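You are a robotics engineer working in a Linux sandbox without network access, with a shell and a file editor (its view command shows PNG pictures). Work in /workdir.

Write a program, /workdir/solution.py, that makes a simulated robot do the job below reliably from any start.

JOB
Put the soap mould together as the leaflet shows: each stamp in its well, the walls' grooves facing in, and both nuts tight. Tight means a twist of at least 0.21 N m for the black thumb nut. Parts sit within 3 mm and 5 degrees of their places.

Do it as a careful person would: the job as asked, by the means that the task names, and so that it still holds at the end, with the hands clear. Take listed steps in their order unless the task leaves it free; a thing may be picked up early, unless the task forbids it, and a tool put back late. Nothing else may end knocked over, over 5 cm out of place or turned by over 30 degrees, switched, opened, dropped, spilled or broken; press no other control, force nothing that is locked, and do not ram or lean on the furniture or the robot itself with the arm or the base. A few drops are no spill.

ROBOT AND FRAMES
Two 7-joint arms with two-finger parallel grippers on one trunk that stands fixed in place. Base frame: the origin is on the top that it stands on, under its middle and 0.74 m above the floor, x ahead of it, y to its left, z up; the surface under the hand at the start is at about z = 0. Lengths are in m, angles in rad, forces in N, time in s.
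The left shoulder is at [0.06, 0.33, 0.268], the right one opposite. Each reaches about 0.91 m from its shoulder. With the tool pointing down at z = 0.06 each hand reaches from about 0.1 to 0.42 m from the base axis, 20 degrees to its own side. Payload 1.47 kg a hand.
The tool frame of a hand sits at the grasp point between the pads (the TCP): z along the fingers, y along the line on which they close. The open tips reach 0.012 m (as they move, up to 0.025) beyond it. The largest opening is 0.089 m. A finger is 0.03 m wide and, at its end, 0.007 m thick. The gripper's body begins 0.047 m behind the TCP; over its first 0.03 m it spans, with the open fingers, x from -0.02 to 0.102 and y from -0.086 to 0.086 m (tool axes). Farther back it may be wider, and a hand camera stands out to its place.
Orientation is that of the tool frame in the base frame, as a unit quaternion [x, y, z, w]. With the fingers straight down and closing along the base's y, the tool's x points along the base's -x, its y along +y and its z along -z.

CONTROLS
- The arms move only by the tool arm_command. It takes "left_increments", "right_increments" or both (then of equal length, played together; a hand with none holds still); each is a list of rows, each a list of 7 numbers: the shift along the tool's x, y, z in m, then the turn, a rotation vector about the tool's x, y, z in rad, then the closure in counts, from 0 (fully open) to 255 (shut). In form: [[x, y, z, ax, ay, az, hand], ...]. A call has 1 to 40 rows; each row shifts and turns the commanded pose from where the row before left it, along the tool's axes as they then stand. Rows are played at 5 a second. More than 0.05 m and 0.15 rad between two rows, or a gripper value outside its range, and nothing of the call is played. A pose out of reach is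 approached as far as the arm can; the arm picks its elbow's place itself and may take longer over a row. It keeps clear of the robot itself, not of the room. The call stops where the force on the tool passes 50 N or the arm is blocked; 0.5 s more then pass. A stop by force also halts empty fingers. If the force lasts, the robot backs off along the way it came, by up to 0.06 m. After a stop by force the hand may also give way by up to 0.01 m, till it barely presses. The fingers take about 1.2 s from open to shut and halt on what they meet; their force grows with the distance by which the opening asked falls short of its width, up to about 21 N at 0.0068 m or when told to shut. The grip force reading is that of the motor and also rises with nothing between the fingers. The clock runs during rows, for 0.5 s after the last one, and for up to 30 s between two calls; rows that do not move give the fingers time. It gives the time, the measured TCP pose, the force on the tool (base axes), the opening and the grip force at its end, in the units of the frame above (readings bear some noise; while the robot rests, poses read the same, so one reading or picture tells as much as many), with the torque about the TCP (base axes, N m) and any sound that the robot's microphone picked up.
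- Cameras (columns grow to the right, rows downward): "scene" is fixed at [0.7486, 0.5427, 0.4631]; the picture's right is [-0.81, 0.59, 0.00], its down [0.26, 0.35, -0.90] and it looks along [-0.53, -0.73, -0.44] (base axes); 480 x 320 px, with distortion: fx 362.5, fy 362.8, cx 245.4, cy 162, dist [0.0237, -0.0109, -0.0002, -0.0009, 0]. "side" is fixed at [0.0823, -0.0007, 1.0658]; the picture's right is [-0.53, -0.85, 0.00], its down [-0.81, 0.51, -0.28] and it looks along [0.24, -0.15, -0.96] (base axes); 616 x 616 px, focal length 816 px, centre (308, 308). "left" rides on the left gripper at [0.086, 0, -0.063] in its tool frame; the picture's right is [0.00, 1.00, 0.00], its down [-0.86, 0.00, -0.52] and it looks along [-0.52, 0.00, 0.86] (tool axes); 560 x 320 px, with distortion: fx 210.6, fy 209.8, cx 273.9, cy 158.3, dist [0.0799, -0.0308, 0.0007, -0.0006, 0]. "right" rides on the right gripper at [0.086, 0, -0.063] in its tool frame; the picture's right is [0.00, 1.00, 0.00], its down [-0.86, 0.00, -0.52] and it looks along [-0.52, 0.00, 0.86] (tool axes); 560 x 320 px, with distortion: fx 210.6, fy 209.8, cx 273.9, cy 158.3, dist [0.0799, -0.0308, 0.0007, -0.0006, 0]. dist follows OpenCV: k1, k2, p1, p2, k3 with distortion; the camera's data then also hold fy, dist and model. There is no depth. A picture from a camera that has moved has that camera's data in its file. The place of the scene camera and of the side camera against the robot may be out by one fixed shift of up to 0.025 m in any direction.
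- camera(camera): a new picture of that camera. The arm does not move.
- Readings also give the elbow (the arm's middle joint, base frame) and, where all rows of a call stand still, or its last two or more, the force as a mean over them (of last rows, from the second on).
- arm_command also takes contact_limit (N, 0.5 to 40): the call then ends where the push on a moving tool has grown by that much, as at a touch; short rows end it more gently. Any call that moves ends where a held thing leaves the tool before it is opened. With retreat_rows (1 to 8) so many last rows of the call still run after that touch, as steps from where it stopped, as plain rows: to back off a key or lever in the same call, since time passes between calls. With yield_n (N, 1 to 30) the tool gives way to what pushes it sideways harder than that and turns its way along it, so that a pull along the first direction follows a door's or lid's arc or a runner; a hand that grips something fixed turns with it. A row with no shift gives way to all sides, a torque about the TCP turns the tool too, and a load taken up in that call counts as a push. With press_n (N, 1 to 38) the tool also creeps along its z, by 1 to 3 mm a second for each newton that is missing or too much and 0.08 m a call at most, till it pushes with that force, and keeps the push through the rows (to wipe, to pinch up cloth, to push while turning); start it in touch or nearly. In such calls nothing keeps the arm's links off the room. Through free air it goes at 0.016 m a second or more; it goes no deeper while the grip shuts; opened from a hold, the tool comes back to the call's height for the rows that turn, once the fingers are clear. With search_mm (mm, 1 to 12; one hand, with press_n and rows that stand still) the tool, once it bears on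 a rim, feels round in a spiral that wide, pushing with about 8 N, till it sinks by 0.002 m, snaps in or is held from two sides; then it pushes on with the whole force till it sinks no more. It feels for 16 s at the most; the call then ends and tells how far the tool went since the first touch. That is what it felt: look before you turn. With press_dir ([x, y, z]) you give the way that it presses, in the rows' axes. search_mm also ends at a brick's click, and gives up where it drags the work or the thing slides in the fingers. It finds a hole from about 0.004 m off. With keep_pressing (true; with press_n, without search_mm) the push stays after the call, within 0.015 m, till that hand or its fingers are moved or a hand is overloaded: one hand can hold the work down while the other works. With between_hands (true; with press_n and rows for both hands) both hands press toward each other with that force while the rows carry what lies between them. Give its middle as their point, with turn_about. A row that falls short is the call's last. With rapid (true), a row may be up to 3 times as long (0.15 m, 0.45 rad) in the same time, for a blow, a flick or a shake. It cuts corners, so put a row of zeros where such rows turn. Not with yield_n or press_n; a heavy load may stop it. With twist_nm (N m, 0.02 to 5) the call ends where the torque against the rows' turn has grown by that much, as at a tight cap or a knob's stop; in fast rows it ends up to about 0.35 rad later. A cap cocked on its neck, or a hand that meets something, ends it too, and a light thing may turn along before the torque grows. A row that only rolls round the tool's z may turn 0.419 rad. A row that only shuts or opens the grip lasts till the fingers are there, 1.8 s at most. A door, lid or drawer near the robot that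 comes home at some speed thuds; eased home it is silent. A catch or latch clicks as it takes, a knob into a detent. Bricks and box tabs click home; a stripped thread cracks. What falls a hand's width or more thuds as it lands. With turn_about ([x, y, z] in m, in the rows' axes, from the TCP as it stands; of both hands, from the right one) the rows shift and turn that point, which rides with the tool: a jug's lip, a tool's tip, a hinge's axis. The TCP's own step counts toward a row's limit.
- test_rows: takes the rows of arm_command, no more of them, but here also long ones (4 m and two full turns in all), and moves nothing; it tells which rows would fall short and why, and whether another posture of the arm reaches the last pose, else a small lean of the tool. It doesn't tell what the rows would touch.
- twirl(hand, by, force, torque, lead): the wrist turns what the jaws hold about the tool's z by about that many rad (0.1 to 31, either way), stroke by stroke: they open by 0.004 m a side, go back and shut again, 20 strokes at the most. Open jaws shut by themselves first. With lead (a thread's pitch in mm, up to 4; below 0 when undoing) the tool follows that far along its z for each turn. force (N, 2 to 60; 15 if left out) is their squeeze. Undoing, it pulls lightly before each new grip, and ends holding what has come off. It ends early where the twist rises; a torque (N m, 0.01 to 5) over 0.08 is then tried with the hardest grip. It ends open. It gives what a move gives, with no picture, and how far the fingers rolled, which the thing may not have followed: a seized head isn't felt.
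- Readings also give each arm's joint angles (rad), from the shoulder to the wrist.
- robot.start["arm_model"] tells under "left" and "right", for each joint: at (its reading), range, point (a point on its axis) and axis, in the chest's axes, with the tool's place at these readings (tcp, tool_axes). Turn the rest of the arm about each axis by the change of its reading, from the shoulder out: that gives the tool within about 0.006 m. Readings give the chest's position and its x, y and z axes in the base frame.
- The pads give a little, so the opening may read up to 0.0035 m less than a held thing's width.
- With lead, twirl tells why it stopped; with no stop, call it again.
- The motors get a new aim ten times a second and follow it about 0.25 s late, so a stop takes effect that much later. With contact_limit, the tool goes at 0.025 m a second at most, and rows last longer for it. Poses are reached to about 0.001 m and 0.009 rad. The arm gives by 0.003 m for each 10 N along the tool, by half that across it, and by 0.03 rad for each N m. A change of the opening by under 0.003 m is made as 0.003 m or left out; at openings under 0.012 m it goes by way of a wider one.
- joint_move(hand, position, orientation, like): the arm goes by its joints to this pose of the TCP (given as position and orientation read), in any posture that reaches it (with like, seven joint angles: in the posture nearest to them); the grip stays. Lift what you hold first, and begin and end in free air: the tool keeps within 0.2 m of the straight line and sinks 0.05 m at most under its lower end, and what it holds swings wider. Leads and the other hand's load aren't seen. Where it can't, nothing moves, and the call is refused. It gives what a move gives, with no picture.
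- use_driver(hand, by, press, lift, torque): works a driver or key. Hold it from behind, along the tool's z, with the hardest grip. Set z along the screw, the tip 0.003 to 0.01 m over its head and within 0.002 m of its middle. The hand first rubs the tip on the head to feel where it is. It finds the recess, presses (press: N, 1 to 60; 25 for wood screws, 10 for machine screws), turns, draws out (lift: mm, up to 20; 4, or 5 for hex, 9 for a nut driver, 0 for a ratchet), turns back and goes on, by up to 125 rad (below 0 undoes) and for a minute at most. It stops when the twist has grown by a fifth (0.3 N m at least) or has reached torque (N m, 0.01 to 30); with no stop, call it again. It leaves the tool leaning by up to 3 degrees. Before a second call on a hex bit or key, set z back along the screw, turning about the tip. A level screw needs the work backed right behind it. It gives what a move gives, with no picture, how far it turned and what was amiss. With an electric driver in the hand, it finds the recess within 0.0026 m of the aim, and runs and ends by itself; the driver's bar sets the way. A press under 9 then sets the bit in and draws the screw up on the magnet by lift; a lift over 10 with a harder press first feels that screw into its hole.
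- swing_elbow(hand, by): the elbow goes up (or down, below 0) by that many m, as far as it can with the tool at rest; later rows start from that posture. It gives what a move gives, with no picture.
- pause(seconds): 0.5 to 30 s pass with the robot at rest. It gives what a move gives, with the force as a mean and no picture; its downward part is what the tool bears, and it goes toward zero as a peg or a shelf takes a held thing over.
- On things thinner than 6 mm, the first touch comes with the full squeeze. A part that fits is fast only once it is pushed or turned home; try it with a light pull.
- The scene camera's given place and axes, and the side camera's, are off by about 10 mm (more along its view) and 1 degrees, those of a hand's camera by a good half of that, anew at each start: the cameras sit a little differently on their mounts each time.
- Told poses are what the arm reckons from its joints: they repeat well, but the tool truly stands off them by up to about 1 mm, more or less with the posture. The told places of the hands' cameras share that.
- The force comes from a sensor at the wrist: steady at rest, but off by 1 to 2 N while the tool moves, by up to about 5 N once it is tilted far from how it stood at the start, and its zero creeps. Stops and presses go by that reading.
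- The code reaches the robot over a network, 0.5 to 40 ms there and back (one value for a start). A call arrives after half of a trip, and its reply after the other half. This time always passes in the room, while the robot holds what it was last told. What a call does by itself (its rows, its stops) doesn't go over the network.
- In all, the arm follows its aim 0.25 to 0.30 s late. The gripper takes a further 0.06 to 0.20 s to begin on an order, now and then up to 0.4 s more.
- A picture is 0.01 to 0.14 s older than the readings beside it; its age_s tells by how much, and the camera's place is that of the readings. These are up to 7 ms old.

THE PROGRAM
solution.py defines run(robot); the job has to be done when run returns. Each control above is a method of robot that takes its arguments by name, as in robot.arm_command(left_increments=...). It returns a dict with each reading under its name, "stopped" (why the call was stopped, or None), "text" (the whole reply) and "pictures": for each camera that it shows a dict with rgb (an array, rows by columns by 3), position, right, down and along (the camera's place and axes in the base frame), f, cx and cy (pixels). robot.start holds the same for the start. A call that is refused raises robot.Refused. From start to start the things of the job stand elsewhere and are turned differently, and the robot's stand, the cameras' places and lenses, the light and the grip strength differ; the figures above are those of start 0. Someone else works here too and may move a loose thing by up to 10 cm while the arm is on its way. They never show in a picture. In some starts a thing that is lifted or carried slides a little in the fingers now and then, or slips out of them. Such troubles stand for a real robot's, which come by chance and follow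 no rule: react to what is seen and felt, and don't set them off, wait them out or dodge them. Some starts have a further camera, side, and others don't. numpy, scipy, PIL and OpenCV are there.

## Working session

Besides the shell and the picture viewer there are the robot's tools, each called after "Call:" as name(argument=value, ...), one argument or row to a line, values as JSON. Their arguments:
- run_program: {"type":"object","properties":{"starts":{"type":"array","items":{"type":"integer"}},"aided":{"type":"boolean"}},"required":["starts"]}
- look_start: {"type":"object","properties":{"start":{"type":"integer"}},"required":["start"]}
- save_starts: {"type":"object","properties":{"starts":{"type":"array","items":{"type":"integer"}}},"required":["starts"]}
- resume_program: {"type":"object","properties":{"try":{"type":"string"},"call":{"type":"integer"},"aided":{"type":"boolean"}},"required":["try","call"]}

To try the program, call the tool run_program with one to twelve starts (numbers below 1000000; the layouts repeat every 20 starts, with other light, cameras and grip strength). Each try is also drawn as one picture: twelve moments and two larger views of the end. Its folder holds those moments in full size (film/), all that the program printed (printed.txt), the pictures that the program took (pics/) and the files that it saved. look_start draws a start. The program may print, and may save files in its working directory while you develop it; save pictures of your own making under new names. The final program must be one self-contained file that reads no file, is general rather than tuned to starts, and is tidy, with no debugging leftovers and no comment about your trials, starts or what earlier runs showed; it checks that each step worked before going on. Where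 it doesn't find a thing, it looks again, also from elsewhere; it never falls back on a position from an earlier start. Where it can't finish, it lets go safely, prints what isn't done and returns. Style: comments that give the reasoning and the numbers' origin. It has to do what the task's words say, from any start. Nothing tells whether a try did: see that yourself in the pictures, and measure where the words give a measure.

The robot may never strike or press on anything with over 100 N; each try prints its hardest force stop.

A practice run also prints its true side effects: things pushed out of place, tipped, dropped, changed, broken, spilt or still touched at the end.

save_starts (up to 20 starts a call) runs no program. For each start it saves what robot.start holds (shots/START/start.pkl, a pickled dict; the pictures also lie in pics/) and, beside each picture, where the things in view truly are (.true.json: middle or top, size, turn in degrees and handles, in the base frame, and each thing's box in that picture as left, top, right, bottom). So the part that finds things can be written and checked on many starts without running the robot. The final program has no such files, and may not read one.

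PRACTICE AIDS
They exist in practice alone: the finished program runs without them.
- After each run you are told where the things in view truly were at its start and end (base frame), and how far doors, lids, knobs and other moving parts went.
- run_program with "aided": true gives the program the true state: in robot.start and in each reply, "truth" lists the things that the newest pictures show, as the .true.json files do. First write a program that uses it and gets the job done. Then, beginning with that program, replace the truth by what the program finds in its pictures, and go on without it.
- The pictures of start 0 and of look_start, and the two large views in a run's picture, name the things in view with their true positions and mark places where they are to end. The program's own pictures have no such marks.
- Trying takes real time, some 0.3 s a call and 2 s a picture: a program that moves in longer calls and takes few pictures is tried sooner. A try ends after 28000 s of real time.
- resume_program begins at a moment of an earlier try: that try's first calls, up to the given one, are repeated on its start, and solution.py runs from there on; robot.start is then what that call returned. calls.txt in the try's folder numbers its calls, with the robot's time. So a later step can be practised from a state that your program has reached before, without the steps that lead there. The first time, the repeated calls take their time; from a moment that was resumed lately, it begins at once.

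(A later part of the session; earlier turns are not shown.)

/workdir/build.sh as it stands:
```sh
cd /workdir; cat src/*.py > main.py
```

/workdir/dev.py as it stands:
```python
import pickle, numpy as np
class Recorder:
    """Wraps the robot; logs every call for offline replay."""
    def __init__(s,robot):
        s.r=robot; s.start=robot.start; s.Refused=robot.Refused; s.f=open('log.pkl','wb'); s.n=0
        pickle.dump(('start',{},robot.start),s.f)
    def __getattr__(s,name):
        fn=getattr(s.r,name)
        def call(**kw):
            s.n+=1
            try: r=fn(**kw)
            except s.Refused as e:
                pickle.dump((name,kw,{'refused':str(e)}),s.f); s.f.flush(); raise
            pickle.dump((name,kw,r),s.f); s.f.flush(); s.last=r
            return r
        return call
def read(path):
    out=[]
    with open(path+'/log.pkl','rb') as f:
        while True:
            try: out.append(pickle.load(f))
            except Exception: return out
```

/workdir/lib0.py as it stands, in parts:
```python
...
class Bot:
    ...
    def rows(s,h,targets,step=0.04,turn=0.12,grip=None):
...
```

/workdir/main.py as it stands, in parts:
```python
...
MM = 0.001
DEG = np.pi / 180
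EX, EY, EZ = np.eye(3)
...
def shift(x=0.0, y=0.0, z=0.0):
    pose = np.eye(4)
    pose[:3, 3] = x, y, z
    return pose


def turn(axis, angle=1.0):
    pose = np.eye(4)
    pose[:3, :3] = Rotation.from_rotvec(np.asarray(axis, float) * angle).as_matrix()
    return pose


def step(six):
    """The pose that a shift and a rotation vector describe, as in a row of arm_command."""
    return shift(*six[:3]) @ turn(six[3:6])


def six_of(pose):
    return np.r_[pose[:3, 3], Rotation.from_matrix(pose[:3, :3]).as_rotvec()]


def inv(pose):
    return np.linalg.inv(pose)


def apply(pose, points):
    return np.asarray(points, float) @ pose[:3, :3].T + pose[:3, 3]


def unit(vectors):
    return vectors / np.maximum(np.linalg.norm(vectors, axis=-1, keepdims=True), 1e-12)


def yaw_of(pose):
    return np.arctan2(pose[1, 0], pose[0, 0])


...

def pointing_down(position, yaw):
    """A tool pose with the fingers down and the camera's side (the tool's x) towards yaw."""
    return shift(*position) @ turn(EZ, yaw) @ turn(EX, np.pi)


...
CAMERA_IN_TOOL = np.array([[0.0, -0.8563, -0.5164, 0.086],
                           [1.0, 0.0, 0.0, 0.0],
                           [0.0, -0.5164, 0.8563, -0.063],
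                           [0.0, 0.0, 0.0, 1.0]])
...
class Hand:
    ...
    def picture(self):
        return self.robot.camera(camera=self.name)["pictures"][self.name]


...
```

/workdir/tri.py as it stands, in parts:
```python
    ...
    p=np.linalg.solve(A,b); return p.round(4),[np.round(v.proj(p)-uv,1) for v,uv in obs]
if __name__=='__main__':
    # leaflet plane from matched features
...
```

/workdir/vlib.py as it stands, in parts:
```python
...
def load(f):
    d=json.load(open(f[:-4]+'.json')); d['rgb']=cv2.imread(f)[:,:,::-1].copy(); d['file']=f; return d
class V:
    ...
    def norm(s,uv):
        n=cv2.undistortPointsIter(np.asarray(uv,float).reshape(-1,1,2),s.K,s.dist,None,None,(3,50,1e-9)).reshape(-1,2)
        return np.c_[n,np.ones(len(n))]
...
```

View /workdir/v/a.png

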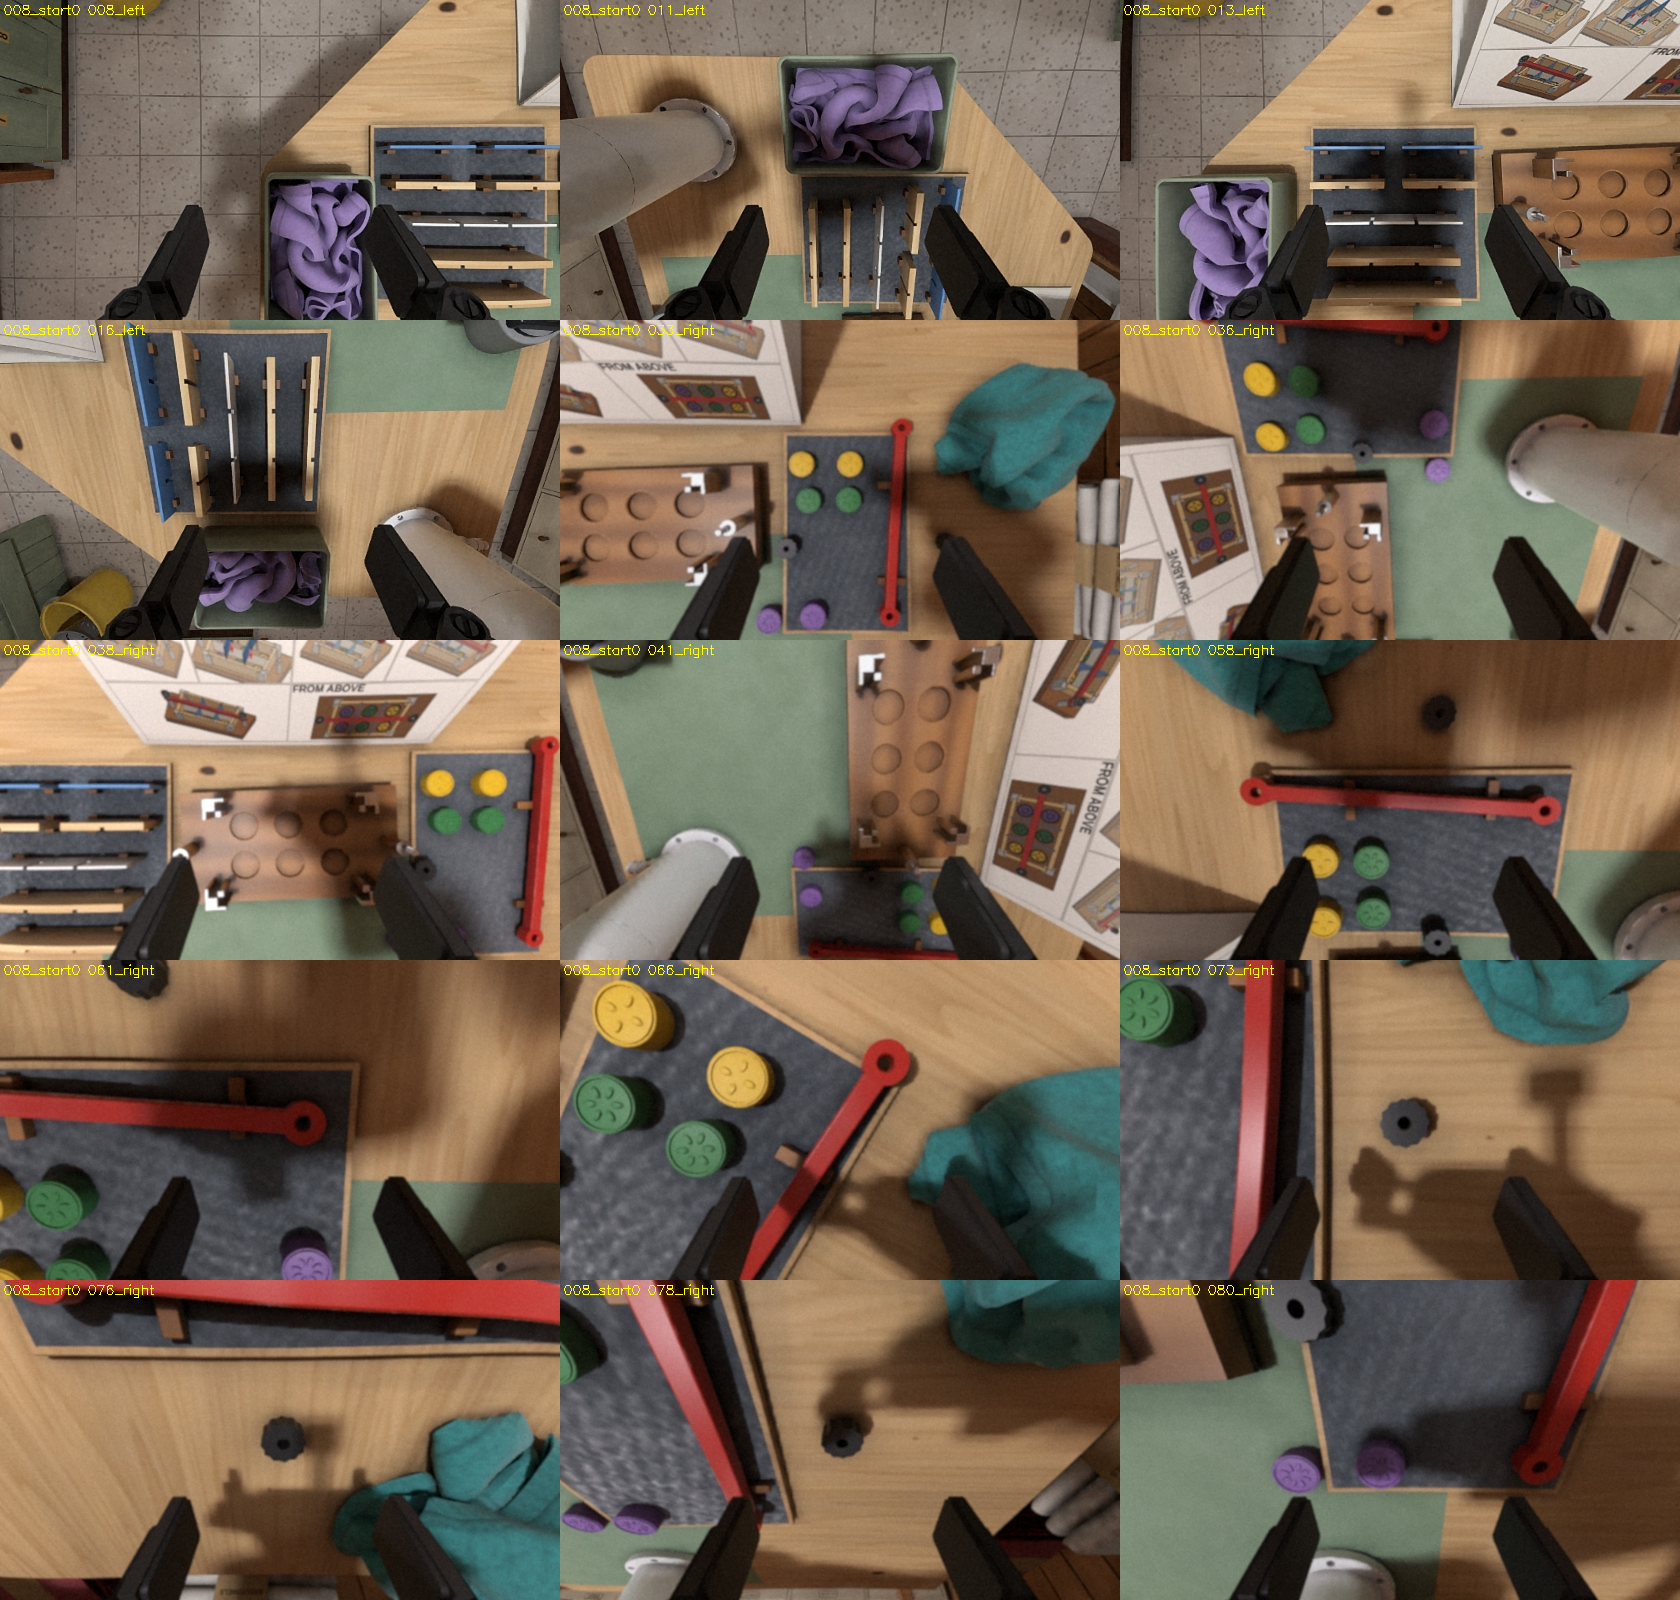

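View /workdir/v/b.png

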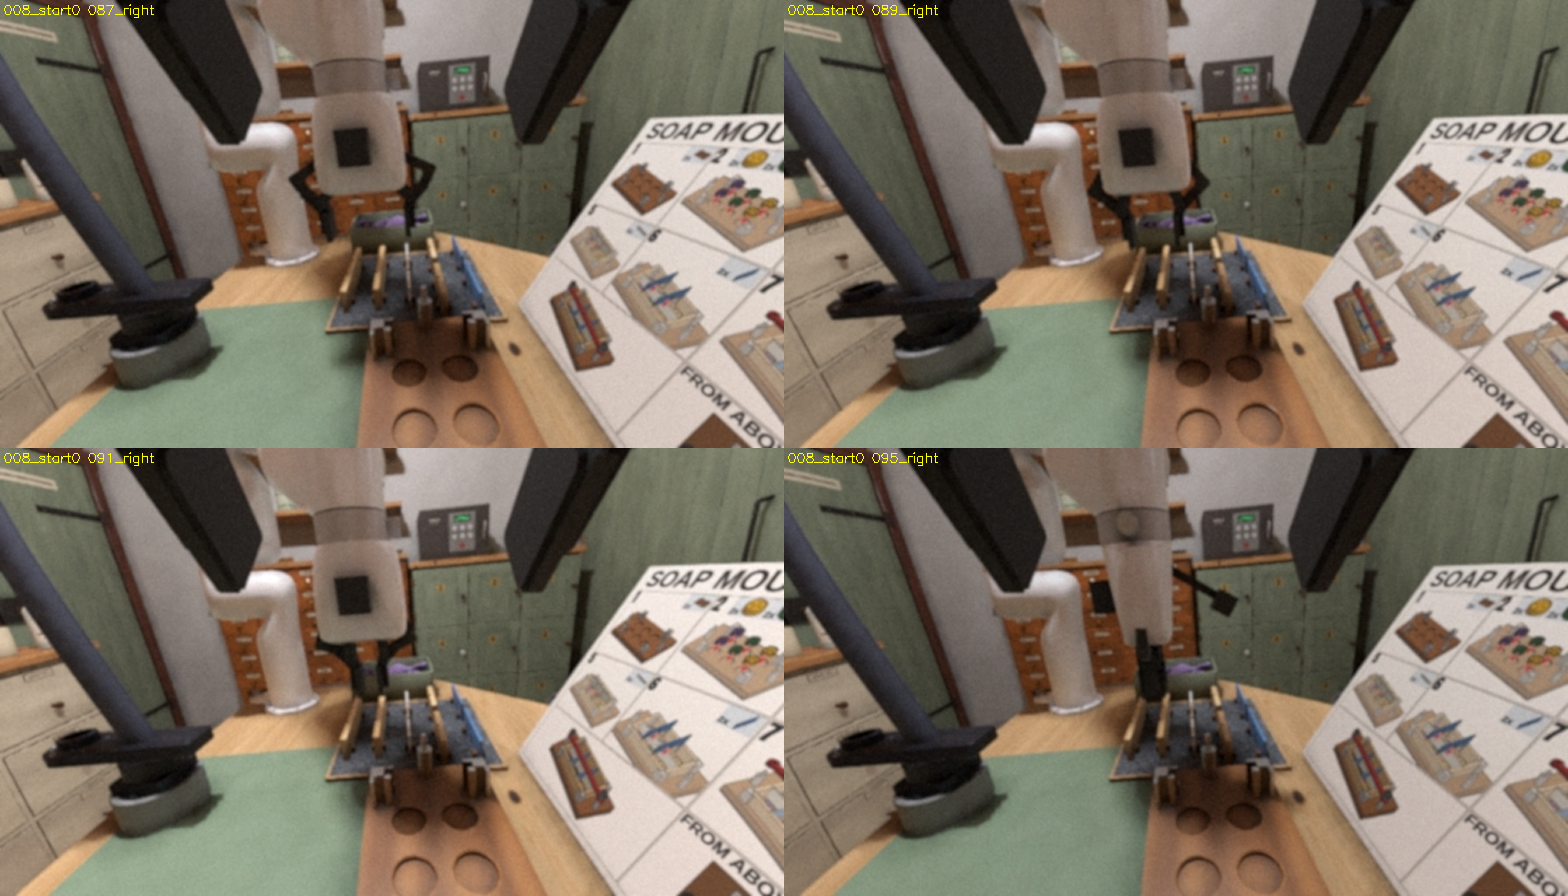

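```bash
cd /workdir
cat > src/20_view.py <<'E'

# --------------------------------------------------------------------------------------
# Pictures and edge fits
# --------------------------------------------------------------------------------------

class View:
    """A picture of a hand camera. Its pose follows that hand's calibration."""

    def __init__(self, picture, hand):
        self.hand, self.opening = hand, hand.opening
        axes = np.array([picture["right"], picture["down"], picture["along"]], float).T
        self.told = shift(*picture["position"])
        self.told[:3, :3] = Rotation.from_matrix(axes).as_matrix()
        self.tool = self.told @ inv(CAMERA_IN_TOOL)
        self.focal = np.array([picture["f"], picture.get("fy", picture["f"])], float)
        self.centre = np.array([picture["cx"], picture["cy"]], float)
        self.dist = np.array(picture.get("dist", np.zeros(5)), float)
        self.rgb = cv2.GaussianBlur(np.asarray(picture["rgb"], np.float32), (0, 0), 0.6)

    @property
    def pose(self):
        return self.told @ self.hand.mount

    def pixels(self, local):
        """Pixels of points given in the camera's frame."""
        depth = np.maximum(local[..., 2], 1e-3)
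        x, y = local[..., 0] / depth, local[..., 1] / depth
        k1, k2, p1, p2, k3 = self.dist
        r2 = np.minimum(x * x + y * y, 2.6)     # past the corners the polynomial folds back
        gain = 1 + r2 * (k1 + r2 * (k2 + r2 * k3))
        bent = [x * gain + 2 * p1 * x * y + p2 * (r2 + 2 * x * x),
                y * gain + p1 * (r2 + 2 * y * y) + 2 * p2 * x * y]
        return np.stack(bent, -1) * self.focal + self.centre

    def project(self, points):
        return self.pixels(apply(inv(self.pose), points))

    def inside(self, pixels, border=3):
        size = np.array(self.rgb.shape[1::-1])
        return ((pixels >= border) & (pixels <= size - 1 - border)).all(-1)

    def sample(self, pixels, image=None):
        pixels = pixels.astype(np.float32)
        return cv2.remap(self.rgb if image is None else image, pixels[..., 0], pixels[..., 1],
                         cv2.INTER_LINEAR, borderMode=cv2.BORDER_REPLICATE)

    def fingers(self):
        """A mask of what the hand's own fingers cover."""
        mask = np.zeros(self.rgb.shape[:2], np.uint8)
        to_camera = inv(CAMERA_IN_TOOL @ self.hand.mount)
        for box in finger_boxes(self.opening):
            corners = self.pixels(apply(to_camera, box.grown(0.7 * MM).corners()))
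            cv2.fillConvexPoly(mask, cv2.convexHull(np.int32(corners.round())), 1)
        return mask

    def from_above(self, grid):
        """The picture as it falls on a grid of points, and where it shows them."""
        pixels = self.project(grid)
        return self.sample(pixels), self.inside(pixels) & (self.sample(pixels, self.fingers()) == 0)

    def edge_offsets(self, pixels, normals, reach):
        """For each pixel, how far along its normal the best edge lies, and how strong that is."""
        steps = np.arange(-reach - 1.0, reach + 1.01, 0.5)
        line = pixels[:, None] + steps[:, None] * normals[:, None]
        along = normals[:, None, ::-1] * [1, -1]
        profile = sum(self.sample(line + k * along) for k in (-1, 0, 1)) / 3
        slope = np.linalg.norm(profile[:, 2:] - profile[:, :-2], axis=2)
        before, here, after = slope[:, :-2], slope[:, 1:-1], slope[:, 2:]
        steps = steps[2:-2]
        nearness = np.exp(-(steps / reach) ** 2)
        merit = np.sqrt(here) * nearness * ((here >= before) & (here > after))
        best = np.arange(len(pixels)), merit.argmax(1)
        curve = np.minimum(before[best] - 2 * here[best] + after[best], -1e-6)
        offsets = steps[best[1]] + np.clip(0.25 * (before[best] - after[best]) / curve, -0.25, 0.25)
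        # Grain and contrast both grow with the root of the brightness, so shade does not matter.
        strength = here[best] / np.sqrt(profile.mean((1, 2)) + 10) * (merit[best] > 0)
        return offsets, strength


class Fit:
    """A pose found in pictures: 'support' is the share of the expected edges that are there."""

    def __init__(self, pose, support, count):
        self.pose, self.support, self.count = pose, support, count


def edge_terms(view, shape, pose, reach, others=()):
    """Compares a shape's visible edges with a picture.

    Gives the edge points, their offsets in pixels, their weights, the edges' strengths, and how
    the offsets change as the points shift in the shape's frame.
    """
    to_camera = inv(view.pose) @ pose
    eye = inv(to_camera)[:3, 3]
    points, tangents, weights = shape.visible_edges(eye)
    local = apply(to_camera, points)
    pixels = view.pixels(local)
    keep = view.inside(pixels, reach + 2) & (local[:, 2] > 0.02)
    keep[keep] = view.sample(pixels[None, keep], view.fingers())[0] == 0 if keep.any() else False
    for box in others:
        keep[keep] = ~box.hides(apply(pose, points[keep]), view.pose[:3, 3])
    points, tangents, weights, local, pixels = (a[keep] for a in (points, tangents, weights, local, pixels))
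    if not len(points):
        return points, weights, weights, weights, points
    rates = np.stack([view.pixels(local + 1e-5 * to_camera[:3, k]) - pixels for k in range(3)], -1) / 1e-5
    running = np.einsum("nij,nj->ni", rates, tangents)
    normals = unit(running)[:, ::-1] * [1, -1]
    offsets, strength = view.edge_offsets(pixels, normals, reach)
    # Points that crowd into one pixel tell no more than one would.
    weights = weights * np.minimum(1, np.linalg.norm(running, axis=1) * shape.spacing / 2)
    return points, offsets, weights, strength, np.einsum("ni,nij->nj", normals, rates)


def fit(views, shape, start, spread, reaches=(5, 3.5, 2.5, 2, 1.5), others=(), mount_of=None):
    """Draws a shape onto its edges in the views, by Gauss-Newton steps with a shrinking search.

    'spread' tells how far the pose may be from 'start' along and about the shape's axes. With
    'mount_of', that hand's camera mount is fitted as well.
    """
    mount_spread = [8 * MM] * 3 + [1 * DEG] * 3     # "a good half" of 10 mm and 1 degree
    stiffness = 1 / np.r_[np.maximum(spread, 1e-7), mount_spread] ** 2
    pose, support, count = start, 0.0, 0.0
    for reach in reaches:
        rates, offsets, weights, strengths = [], [], [], []
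        for view in views:
            points, offset, weight, strength, rate = edge_terms(view, shape, pose, reach, others)
            to_camera = inv(view.pose) @ pose
            seen_rate = rate @ to_camera[:3, :3].T * (view.hand is mount_of)
            rates.append(np.c_[rate, np.cross(points, rate),
                               -seen_rate, -np.cross(apply(to_camera, points), seen_rate)])
            offsets.append(offset), weights.append(weight), strengths.append(strength)
        rates, offsets, weights, strengths = map(np.concatenate, (rates, offsets, weights, strengths))
        count = weights.sum()
        if count < 5:
            return Fit(start, 0.0, count)
        trust = strengths ** 2 / (strengths ** 2 + 0.4 ** 2)
        away = np.r_[six_of(inv(start) @ pose), six_of(mount_of.mount) if mount_of else np.zeros(6)]
        change = np.zeros(12)
        for _ in range(6):
            left = offsets - rates @ change
            weight = weights * trust / (1 + (left / (0.3 * reach)) ** 2)
            change = np.linalg.solve((rates.T * weight) @ rates + np.diag(stiffness),
                                     (rates.T * weight) @ offsets - stiffness * away)
        pose = pose @ step(change[:6])
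        if mount_of:
            mount_of.mount = mount_of.mount @ step(change[6:])
        support = (weights * trust * np.exp(-(left / 0.9) ** 2)).sum() / count
    return Fit(pose, support, count)


class Plan:
    """Several views laid over one level plane, as a map with x down its rows and y along them."""

    def __init__(self, views, area, height, pitch=1.5 * MM):
        self.origin, self.pitch = np.array([area[0], area[2], height]), pitch
        x, y = np.meshgrid(np.arange(area[0], area[1], pitch), np.arange(area[2], area[3], pitch), indexing="ij")
        grid = np.stack([x, y, np.full_like(x, height)], -1)
        self.images, self.seen = map(np.array, zip(*(view.from_above(grid) for view in views)))

    def point(self, row, column):
        return self.origin + self.pitch * np.array([row, column, 0])

    def mean(self, maps):
        return (np.array(maps) * self.seen).sum(0) / np.maximum(self.seen.sum(0), 1)

    def edges(self):
        """Edge directions as doubled angles, so that clutter and edges of other heights cancel."""
        along, across = [], []
        for image in np.sqrt(self.images + 10):
            gx, gy = cv2.Sobel(image, -1, 0, 1) / 8, cv2.Sobel(image, -1, 1, 0) / 8
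            xx, yy, xy = (gx * gx).sum(2), (gy * gy).sum(2), (gx * gy).sum(2)
            scale = xx + yy + 0.2 ** 2
            along.append((xx - yy) / scale), across.append(2 * xy / scale)
        return np.float32(np.dstack([self.mean(along), self.mean(across)]))

    def match(self, outline, yaws):
        """For each place, how well the outline (points, tangents, weights) fits, and at which yaw."""
        points, tangents, weights = outline
        edges = self.edges()
        half = int(np.hypot(*points[:, :2].T).max() / self.pitch) + 2
        padded = cv2.copyMakeBorder(edges, half, half, half, half, cv2.BORDER_CONSTANT)
        best, best_yaw = np.full(edges.shape[:2], -1.0), np.zeros(edges.shape[:2])
        for yaw in yaws:
            cells = np.int32(np.round(apply(turn(EZ, yaw), points)[:, :2] / self.pitch)) + half
            doubled = 2 * (np.arctan2(tangents[:, 1], tangents[:, 0]) + yaw)
            template = np.zeros((2 * half + 1, 2 * half + 1, 2), np.float32)
            np.add.at(template, tuple(cells.T), -np.c_[np.cos(doubled), np.sin(doubled)] * weights[:, None])
            score = cv2.matchTemplate(padded, template, cv2.TM_CCORR) / weights[weights > 0].sum()
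            best_yaw[score > best] = yaw
            best = np.maximum(best, score)
        return best, best_yaw

    def peaks(self, score, least, most, apart=8 * MM):
        size = 2 * int(apart / self.pitch) + 1
        top = cv2.dilate(score, np.ones((size, size), np.uint8))
        cells = np.argwhere((score >= top) & (score > least))
        return [tuple(cell) for cell in cells[np.argsort(-score[tuple(cells.T)])][:most]]

E
cat > src/15_shapes.py <<'E'

# --------------------------------------------------------------------------------------
# Shapes
# --------------------------------------------------------------------------------------

class Box:
    def __init__(self, pose, half):
        self.pose, self.half = pose, np.asarray(half, float)

    @staticmethod
    def between(x, y, z):
        """A box from its ranges in mm."""
        ends = np.array([x, y, z], float) * MM
        return Box(shift(*ends.mean(1)), abs(ends[:, 1] - ends[:, 0]) / 2)

    def moved(self, pose):
        return Box(pose @ self.pose, self.half)

    def grown(self, margin):
        return Box(self.pose, self.half + margin)

    def corners(self):
        return apply(self.pose, (np.array(list(np.ndindex(2, 2, 2))) * 2 - 1) * self.half)

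    def hides(self, points, eye):
        to_box = inv(self.pose)
        start = apply(to_box, points)
        ray = apply(to_box, eye) - start + 1e-9
        first, second = (-self.half - start) / ray, (self.half - start) / ray
        enter, leave = np.minimum(first, second).max(1), np.maximum(first, second).min(1)
        return (leave > np.maximum(enter, 0)) & (enter < 1)


class Shape:
    """Edges to look for in pictures, and boxes that stand for the solid."""

    def __init__(self, spacing):
        self.spacing, self.rows, self.boxes, self.screens = spacing * MM, np.zeros((0, 13)), [], []

    def add(self, points, tangents, first, second, weight):
        """Edge points (mm) with the normals of the two faces that meet there."""
        columns = np.broadcast_arrays(np.asarray(points) * MM, unit(np.asarray(tangents, float)), first, second)
        self.rows = np.r_[self.rows, np.c_[np.hstack(columns), np.full(len(points), weight)]]

    def line(self, a, b, first=EZ, second=EZ, weight=1.0):
        a, b = np.array(a, float), np.array(b, float)
        count = max(1, int(np.linalg.norm(b - a) * MM / self.spacing))
        self.add(a + (b - a) * ((np.arange(count) + 0.5) / count)[:, None], b - a, first, second, weight)

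    def polygon(self, corners, z, weight=1.0):
        for a, b in zip(corners, corners[1:] + corners[:1]):
            self.line([*a, z], [*b, z], weight=weight)

    def circle(self, centre, radius, face=EZ, outer=False, weight=1.0, arc=(0, 360)):
        count = int(radius * MM * (arc[1] - arc[0]) * DEG / self.spacing)
        angles = (arc[0] + (arc[1] - arc[0]) * (np.arange(count) + 0.5) / count) * DEG
        out = np.c_[np.cos(angles), np.sin(angles), np.zeros(count)]
        self.add(np.array(centre) + radius * out, np.cross(EZ, out), face, out if outer else face, weight)

    def visible_edges(self, eye):
        points, tangents, first, second, weights = np.split(self.rows, [3, 6, 9, 12], axis=1)
        sight = unit(eye - points)
        keep = np.maximum((sight * first).sum(1), (sight * second).sum(1)) > 0.05
        for box in self.screens:
            keep[keep] = ~box.hides(points[keep] + 1.5 * MM * sight[keep], eye)
        return points[keep], tangents[keep], weights[keep, 0]

    def outline(self, z):
        """The level edges at a height."""
        keep = (abs(self.rows[:, 2] - z) < 0.1 * MM) & (abs(self.rows[:, 5]) < 0.1)
        return self.rows[keep, :3], self.rows[keep, 3:6], self.rows[keep, 12]


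# All sizes are in mm, measured in close-up pictures. The base's frame lies in the middle of its
# top face, with x along it.
BASE_TOP = 31 * MM
WELL_X, WELL_Y, WELL_DEPTH = 62, 27, 4
POST_TOP, STUD_X, COLLAR_TOP, STUD_TOP = 38, 132, 40.5, 61


def base_shape():
    shape = Shape(3)
    shape.polygon([(-148, -76), (148, -76), (148, 76), (-148, 76)], 0)
    for a in (-1, 1):
        for x in (-WELL_X, 0, WELL_X):
            # A well's rim blurs into the edge of its floor, so it counts for little.
            shape.circle([x, a * WELL_Y, 0], 19, weight=0.3)
        shape.circle([a * STUD_X, 0, COLLAR_TOP], 9, weight=1.5)
        shape.screens += [Box.between([a * 123, a * 141], [-9, 9], [0, COLLAR_TOP - 1]),
                          Box.between([a * 128, a * 136], [-4, 4], [0, STUD_TOP])]
        for b in (-1, 1):
            peg = [(83.1, 44.1), (90.1, 44.1), (90.1, 51.1), (83.1, 51.1)]
            angle = [(90.6, 51.6), (101.6, 51.6), (101.6, 41.2), (105.6, 41.2),
                     (105.6, 66.6), (80.2, 66.6), (80.2, 62.6), (90.6, 62.6)]
            for corners in (peg, angle):
                shape.polygon([(a * x, b * y) for x, y in corners], POST_TOP)
            shape.screens.append(Box.between([a * 79.5, a * 106], [b * 40.5, b * 67], [0, POST_TOP - 0.5]))
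    shape.boxes = shape.screens + [Box.between([-148, 148], [-76, 76], [-BASE_TOP / MM, 0])]
    return shape


BASE = base_shape()


def tip_reach(opening):
    """How far the tips reach beyond the TCP; they swing back as the jaws open (felt on the table)."""
    return np.interp(opening, [0.010, 0.037, 0.054, 0.072, 0.089], [0.025, 0.0242, 0.022, 0.018, 0.012])


def finger_boxes(opening):
    half, tip = max(opening, 0) / 2 / MM, tip_reach(opening) / MM
    boxes = []
    for side in (-1, 1):
        boxes += [Box.between([-15.5, 15.5], [side * half, side * (half + 7)], [tip - 16, tip]),
                  Box.between([-15.5, 15.5], [side * half, side * (half + 12)], [tip - 45, tip - 16]),
                  Box.between([-15.5, 15.5], [side * half, side * (half + 20)], [tip - 62, tip - 45]),
                  Box.between([-15.5, 15.5], [side * (half + 5), side * (half + 42)], [tip - 85, tip - 58])]
    return boxes

E
cat > src/30_find.py <<'E'

# --------------------------------------------------------------------------------------
# Finding things
# --------------------------------------------------------------------------------------

LEVEL = [8 * MM, 8 * MM, 0.3 * MM, 0.1 * DEG, 0.1 * DEG, 3 * DEG]   # spread of what stands on the table


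def find_base(views, area=(0.15, 0.5, -0.35, 0.25), others=()):
    """Gives the best fit of the base. A camera not yet calibrated misjudges its height."""
    points, tangents, weights = BASE.outline(0)
    fits = []
    for height in BASE_TOP + np.array([-10, 0, 10]) * MM:
        margin = np.array([-1, 1, -1, 1]) * 0.16
        plan = Plan(views, np.array(area) + margin, height, 2.5 * MM)
        score, yaws = plan.match((points, tangents, np.ones_like(weights)), np.arange(0, 180, 2) * DEG)
        for cell in plan.peaks(score, 0.1, 2):
            start = shift(*plan.point(*cell)) @ turn(EZ, yaws[cell])
            fits.append(fit(views, BASE, start, [8 * MM] * 3 + [1 * DEG] * 3, (4, 3, 2, 1.5), others))
    return max(fits, key=lambda found: found.support * min(found.count, 200), default=None)

E
sh build.sh
cat > off.py <<'E'
# offline helpers
from main import *
import dev, time
np.set_printoptions(suppress=True,precision=2,linewidth=170)
class FH:
    def __init__(s,name): s.name=name; s.mount=np.eye(4); s.opening=0.089
def views_of(run):
    log=dev.read(run); H={n:FH(n) for n in ('left','right')}; V={'left':[],'right':[]}
    for i,(name,kw,r) in enumerate(log):
        for n in H:
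            if n+'_opening' in r: H[n].opening=r[n+'_opening']
        if name=='camera' and kw['camera'] in H:
            n=kw['camera']; v=View(r['pictures'][n],H[n]); v.raw=r['pictures'][n]['rgb']; v.call=i; V[n].append(v)
    return log,H,V
def draw(v,items,sc=2,gamma=1.0,mask=False):
    im=cv2.resize((255*(v.raw/255.)**gamma).astype(np.uint8),None,fx=sc,fy=sc,interpolation=cv2.INTER_CUBIC)
    for it in items:
        shape,pose=it[:2]
        pts=shape.visible_edges(apply(inv(pose),v.pose[:3,3]))[0]
        if not len(pts): continue
        for u in v.project(apply(pose,pts)):
            if abs(u).max()<2000: cv2.circle(im,tuple(((u+0.5)*sc-0.5).round().astype(int)),1 if sc>2 else 0,it[2] if len(it)>2 else (0,255,0),-1)
    if mask:
        m=cv2.resize(v.fingers(),None,fx=sc,fy=sc,interpolation=cv2.INTER_NEAREST)
        cv2.drawContours(im,cv2.findContours(m,cv2.RETR_LIST,cv2.CHAIN_APPROX_NONE)[0],-1,(255,0,255),1)
    return im
def save(ims,cols,name='v/a.png'):
    H=max(i.shape[0] for i in ims);W=max(i.shape[1] for i in ims)
    ims=[cv2.copyMakeBorder(np.ascontiguousarray(i if i.ndim==3 else np.dstack([i]*3)).clip(0,255).astype(np.uint8),0,H-i.shape[0],0,W-i.shape[1],cv2.BORDER_CONSTANT) for i in ims]
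    while len(ims)%cols: ims.append(np.zeros_like(ims[0]))
    cv2.imwrite(name,np.vstack([np.hstack(ims[i:i+cols]) for i in range(0,len(ims),cols)])[:,:,::-1])
def ps(p): 
    s=six_of(p); return np.r_[s[:3]*1000,s[3:]/DEG]
def calib(H,V,n,verbose=True):
    h=H[n]; vs=V[n][4:9]
    f=find_base(vs[2:3])
    base=shift(f.pose[0,3],f.pose[1,3],BASE_TOP)@turn(EZ,yaw_of(f.pose))
    for k,sub in enumerate((vs[2:3],vs[1:4],vs)):
        f=fit(sub,BASE,base,LEVEL,(12,9,6,4,3,2) if k<2 else (6,4,3,2,1.5,1.5,1.5),mount_of=h); base=shift(f.pose[0,3],f.pose[1,3],BASE_TOP)@turn(EZ,yaw_of(f.pose))
    if verbose: print(n,ps(f.pose),round(f.support,2),'mount',ps(h.mount))
    return f.pose
E
cat > t1.py <<'E'
from off import *
log,H,V=views_of('runs/008_start0')
for n in H:
    t=time.time(); f=find_base(V[n][2:3]); print(n,ps(f.pose),f.support,f.count,time.time()-t)
    b=calib(H,V,n); print(time.time()-t)
    for v in V[n][4:9]:
        f=fit([v],BASE,b,LEVEL); print(ps(inv(b)@f.pose),round(f.support,2),round(f.count))
import pickle; pickle.dump({n:H[n].mount for n in H},open('mount0.pkl','wb'))
log2=[]
from vlib import load
ims=[]
for k,op in (('088',0.0889),('095',0.0538),('102',0.0187),('108',0.0)):
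    H['left'].opening=op; d=load(f'runs/004_start0/pics/{k}_left.png'); v=View(d,H['left']); v.raw=d['rgb']
    ims.append(draw(v,[],3,0.6,True)[450:,240:1440 if op>0.06 else 1440])
save(ims,1)
E
python3 t1.py
```

```text
left [ 365.84 -162.43   24.65    0.4     0.34   92.32] 0.8709799342926388 303.5210011694172 3.0553359985351562
left [ 366.77 -155.31   31.54    0.03   -0.03   91.74] 0.8 mount [-5.49 -0.38 -8.72  0.26 -0.41  0.6 ]
6.218296527862549
[ 0.01 -0.13  0.03 -0.01 -0.02  0.01] 0.84 428
[-0.14  0.14  0.1  -0.   -0.01  0.02] 0.82 463
[ 0.08  0.1   0.04  0.04  0.01 -0.  ] 0.79 447
[ 0.12 -0.19 -0.16  0.04  0.01 -0.01] 0.83 431
[-0.01  0.16 -0.07 -0.03  0.01 -0.06] 0.82 426
right [ 366.51 -162.64   34.94   -0.47    0.13   92.28] 0.7045400116860411 423.7 2.898195505142212
right [ 368.26 -155.93   31.28    0.     -0.02   92.08] 0.72 mount [-5.38 -4.21  3.94 -0.42 -0.25  0.27]
5.994973182678223
[-0.17  0.01 -0.02 -0.05 -0.01 -0.07] 0.75 417
[ 0.17 -0.04  0.13  0.03  0.07  0.04] 0.71 467
[ 0.06  0.01 -0.01 -0.    0.03  0.05] 0.71 467
[ 0.09 -0.07 -0.02  0.03  0.    0.01] 0.77 423
[-0.06  0.15 -0.05 -0.05  0.02  0.05] 0.75 421
```

View /workdir/v/a.png

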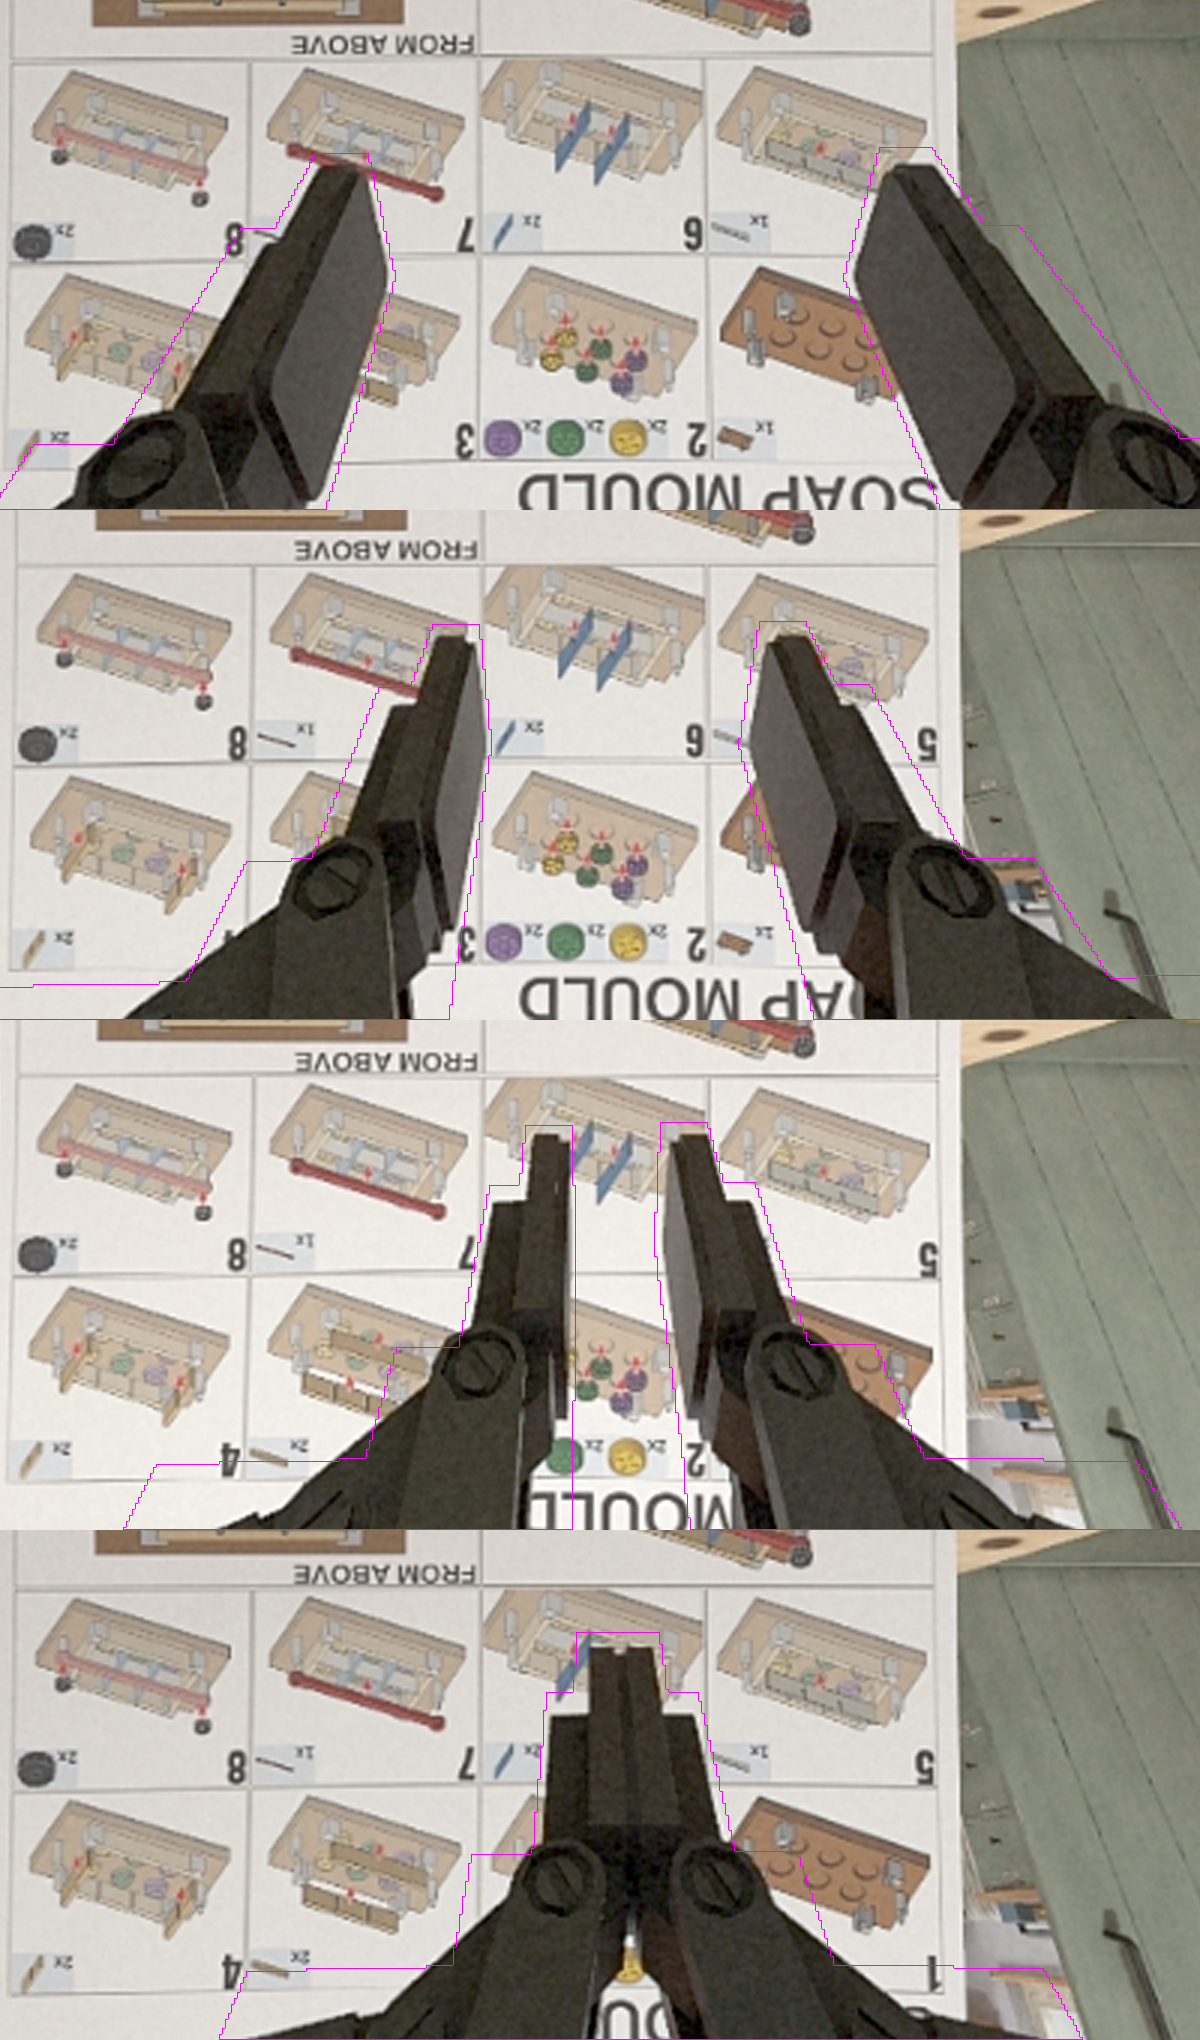

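```bash
cd /workdir
cat > t2.py <<'E'
from off import *
import pickle
log,H,V=views_of('runs/008_start0')
M=pickle.load(open('mount0.pkl','rb'))
b=shift(0.367,-0.1553,BASE_TOP)@turn(EZ,92.1*DEG)
for n in H:
    H[n].mount=M[n]
    f=fit(V[n][:9],BASE,b,LEVEL,(4,3,2,1.5,1.5,1.5),mount_of=H[n]); print(ps(f.pose),ps(H[n].mount),f.support)
pickle.dump({n:H[n].mount for n in H},open('mount0.pkl','wb'))
def crop(v,c,z,sx,sy,pitch,yaw=0):
    a,b=np.meshgrid(np.arange(-sx,sx,pitch),np.arange(-sy,sy,pitch),indexing='ij')
    P=apply(shift(c[0],c[1],z)@turn(EZ,yaw*DEG),np.stack([a,b,0*a],-1)*MM)
    u=v.project(P).astype(np.float32)
    im=cv2.remap(v.raw,u[...,0],u[...,1],cv2.INTER_CUBIC); im=(255*(im/255.)**0.75).astype(np.uint8)
    st=10 if pitch<0.3 else 50
    for k in range(-(int(sy)//st)*st,int(sy),st):
        x=int((k+sy)/pitch); cv2.line(im,(x,0),(x,6),(0,255,0)); cv2.putText(im,str(k),(x-8,17),0,0.35,(0,255,0))
    for k in range(-(int(sx)//st)*st,int(sx),st):
        x=int((k+sx)/pitch); cv2.line(im,(0,x),(6,x),(0,255,0)); cv2.putText(im,str(k),(8,x+4),0,0.35,(0,255,0))
    return im
if __name__=='__main__':
    L=V['left'];R=V['right']
    save([crop(L[9],(0.291,0.149),0.048,12,100,0.125),crop(L[10],(0.395,0.149),0.048,12,125,0.156),crop(L[10],(0.343,0.149),0.048,12,100,0.125),crop(R[9],(0.37,-0.499),0.028,18,150,0.1875,86),
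      np.hstack([crop(R[15],(0.335,-0.578),0.017,20,20,0.1),crop(R[12],(0.5017,-0.508),0.028,20,20,0.1,86),crop(R[12],(0.451,-0.436),0.0225,20,20,0.1),crop(R[12],(0.399,-0.434),0.0225,20,20,0.1)])],1)
    save([crop(v,(0.35,-0.42),0.012,170,130,0.7) for v in (R[0],R[9],R[1])]+[crop(v,(0.345,0.149),0.012,170,150,0.7) for v in (L[2],L[3],L[1])],3,'v/b.png')
E
python3 t2.py
```

```text
[ 366.78 -155.32   31.53    0.04   -0.02   92.22] [-6.29 -0.32 -8.69  0.27 -0.22  0.16] 0.8057927239359088
[ 368.24 -155.98   31.48    0.05   -0.03   92.2 ] [-5.32 -4.15  3.68 -0.44 -0.25  0.12] 0.733054703365399
```

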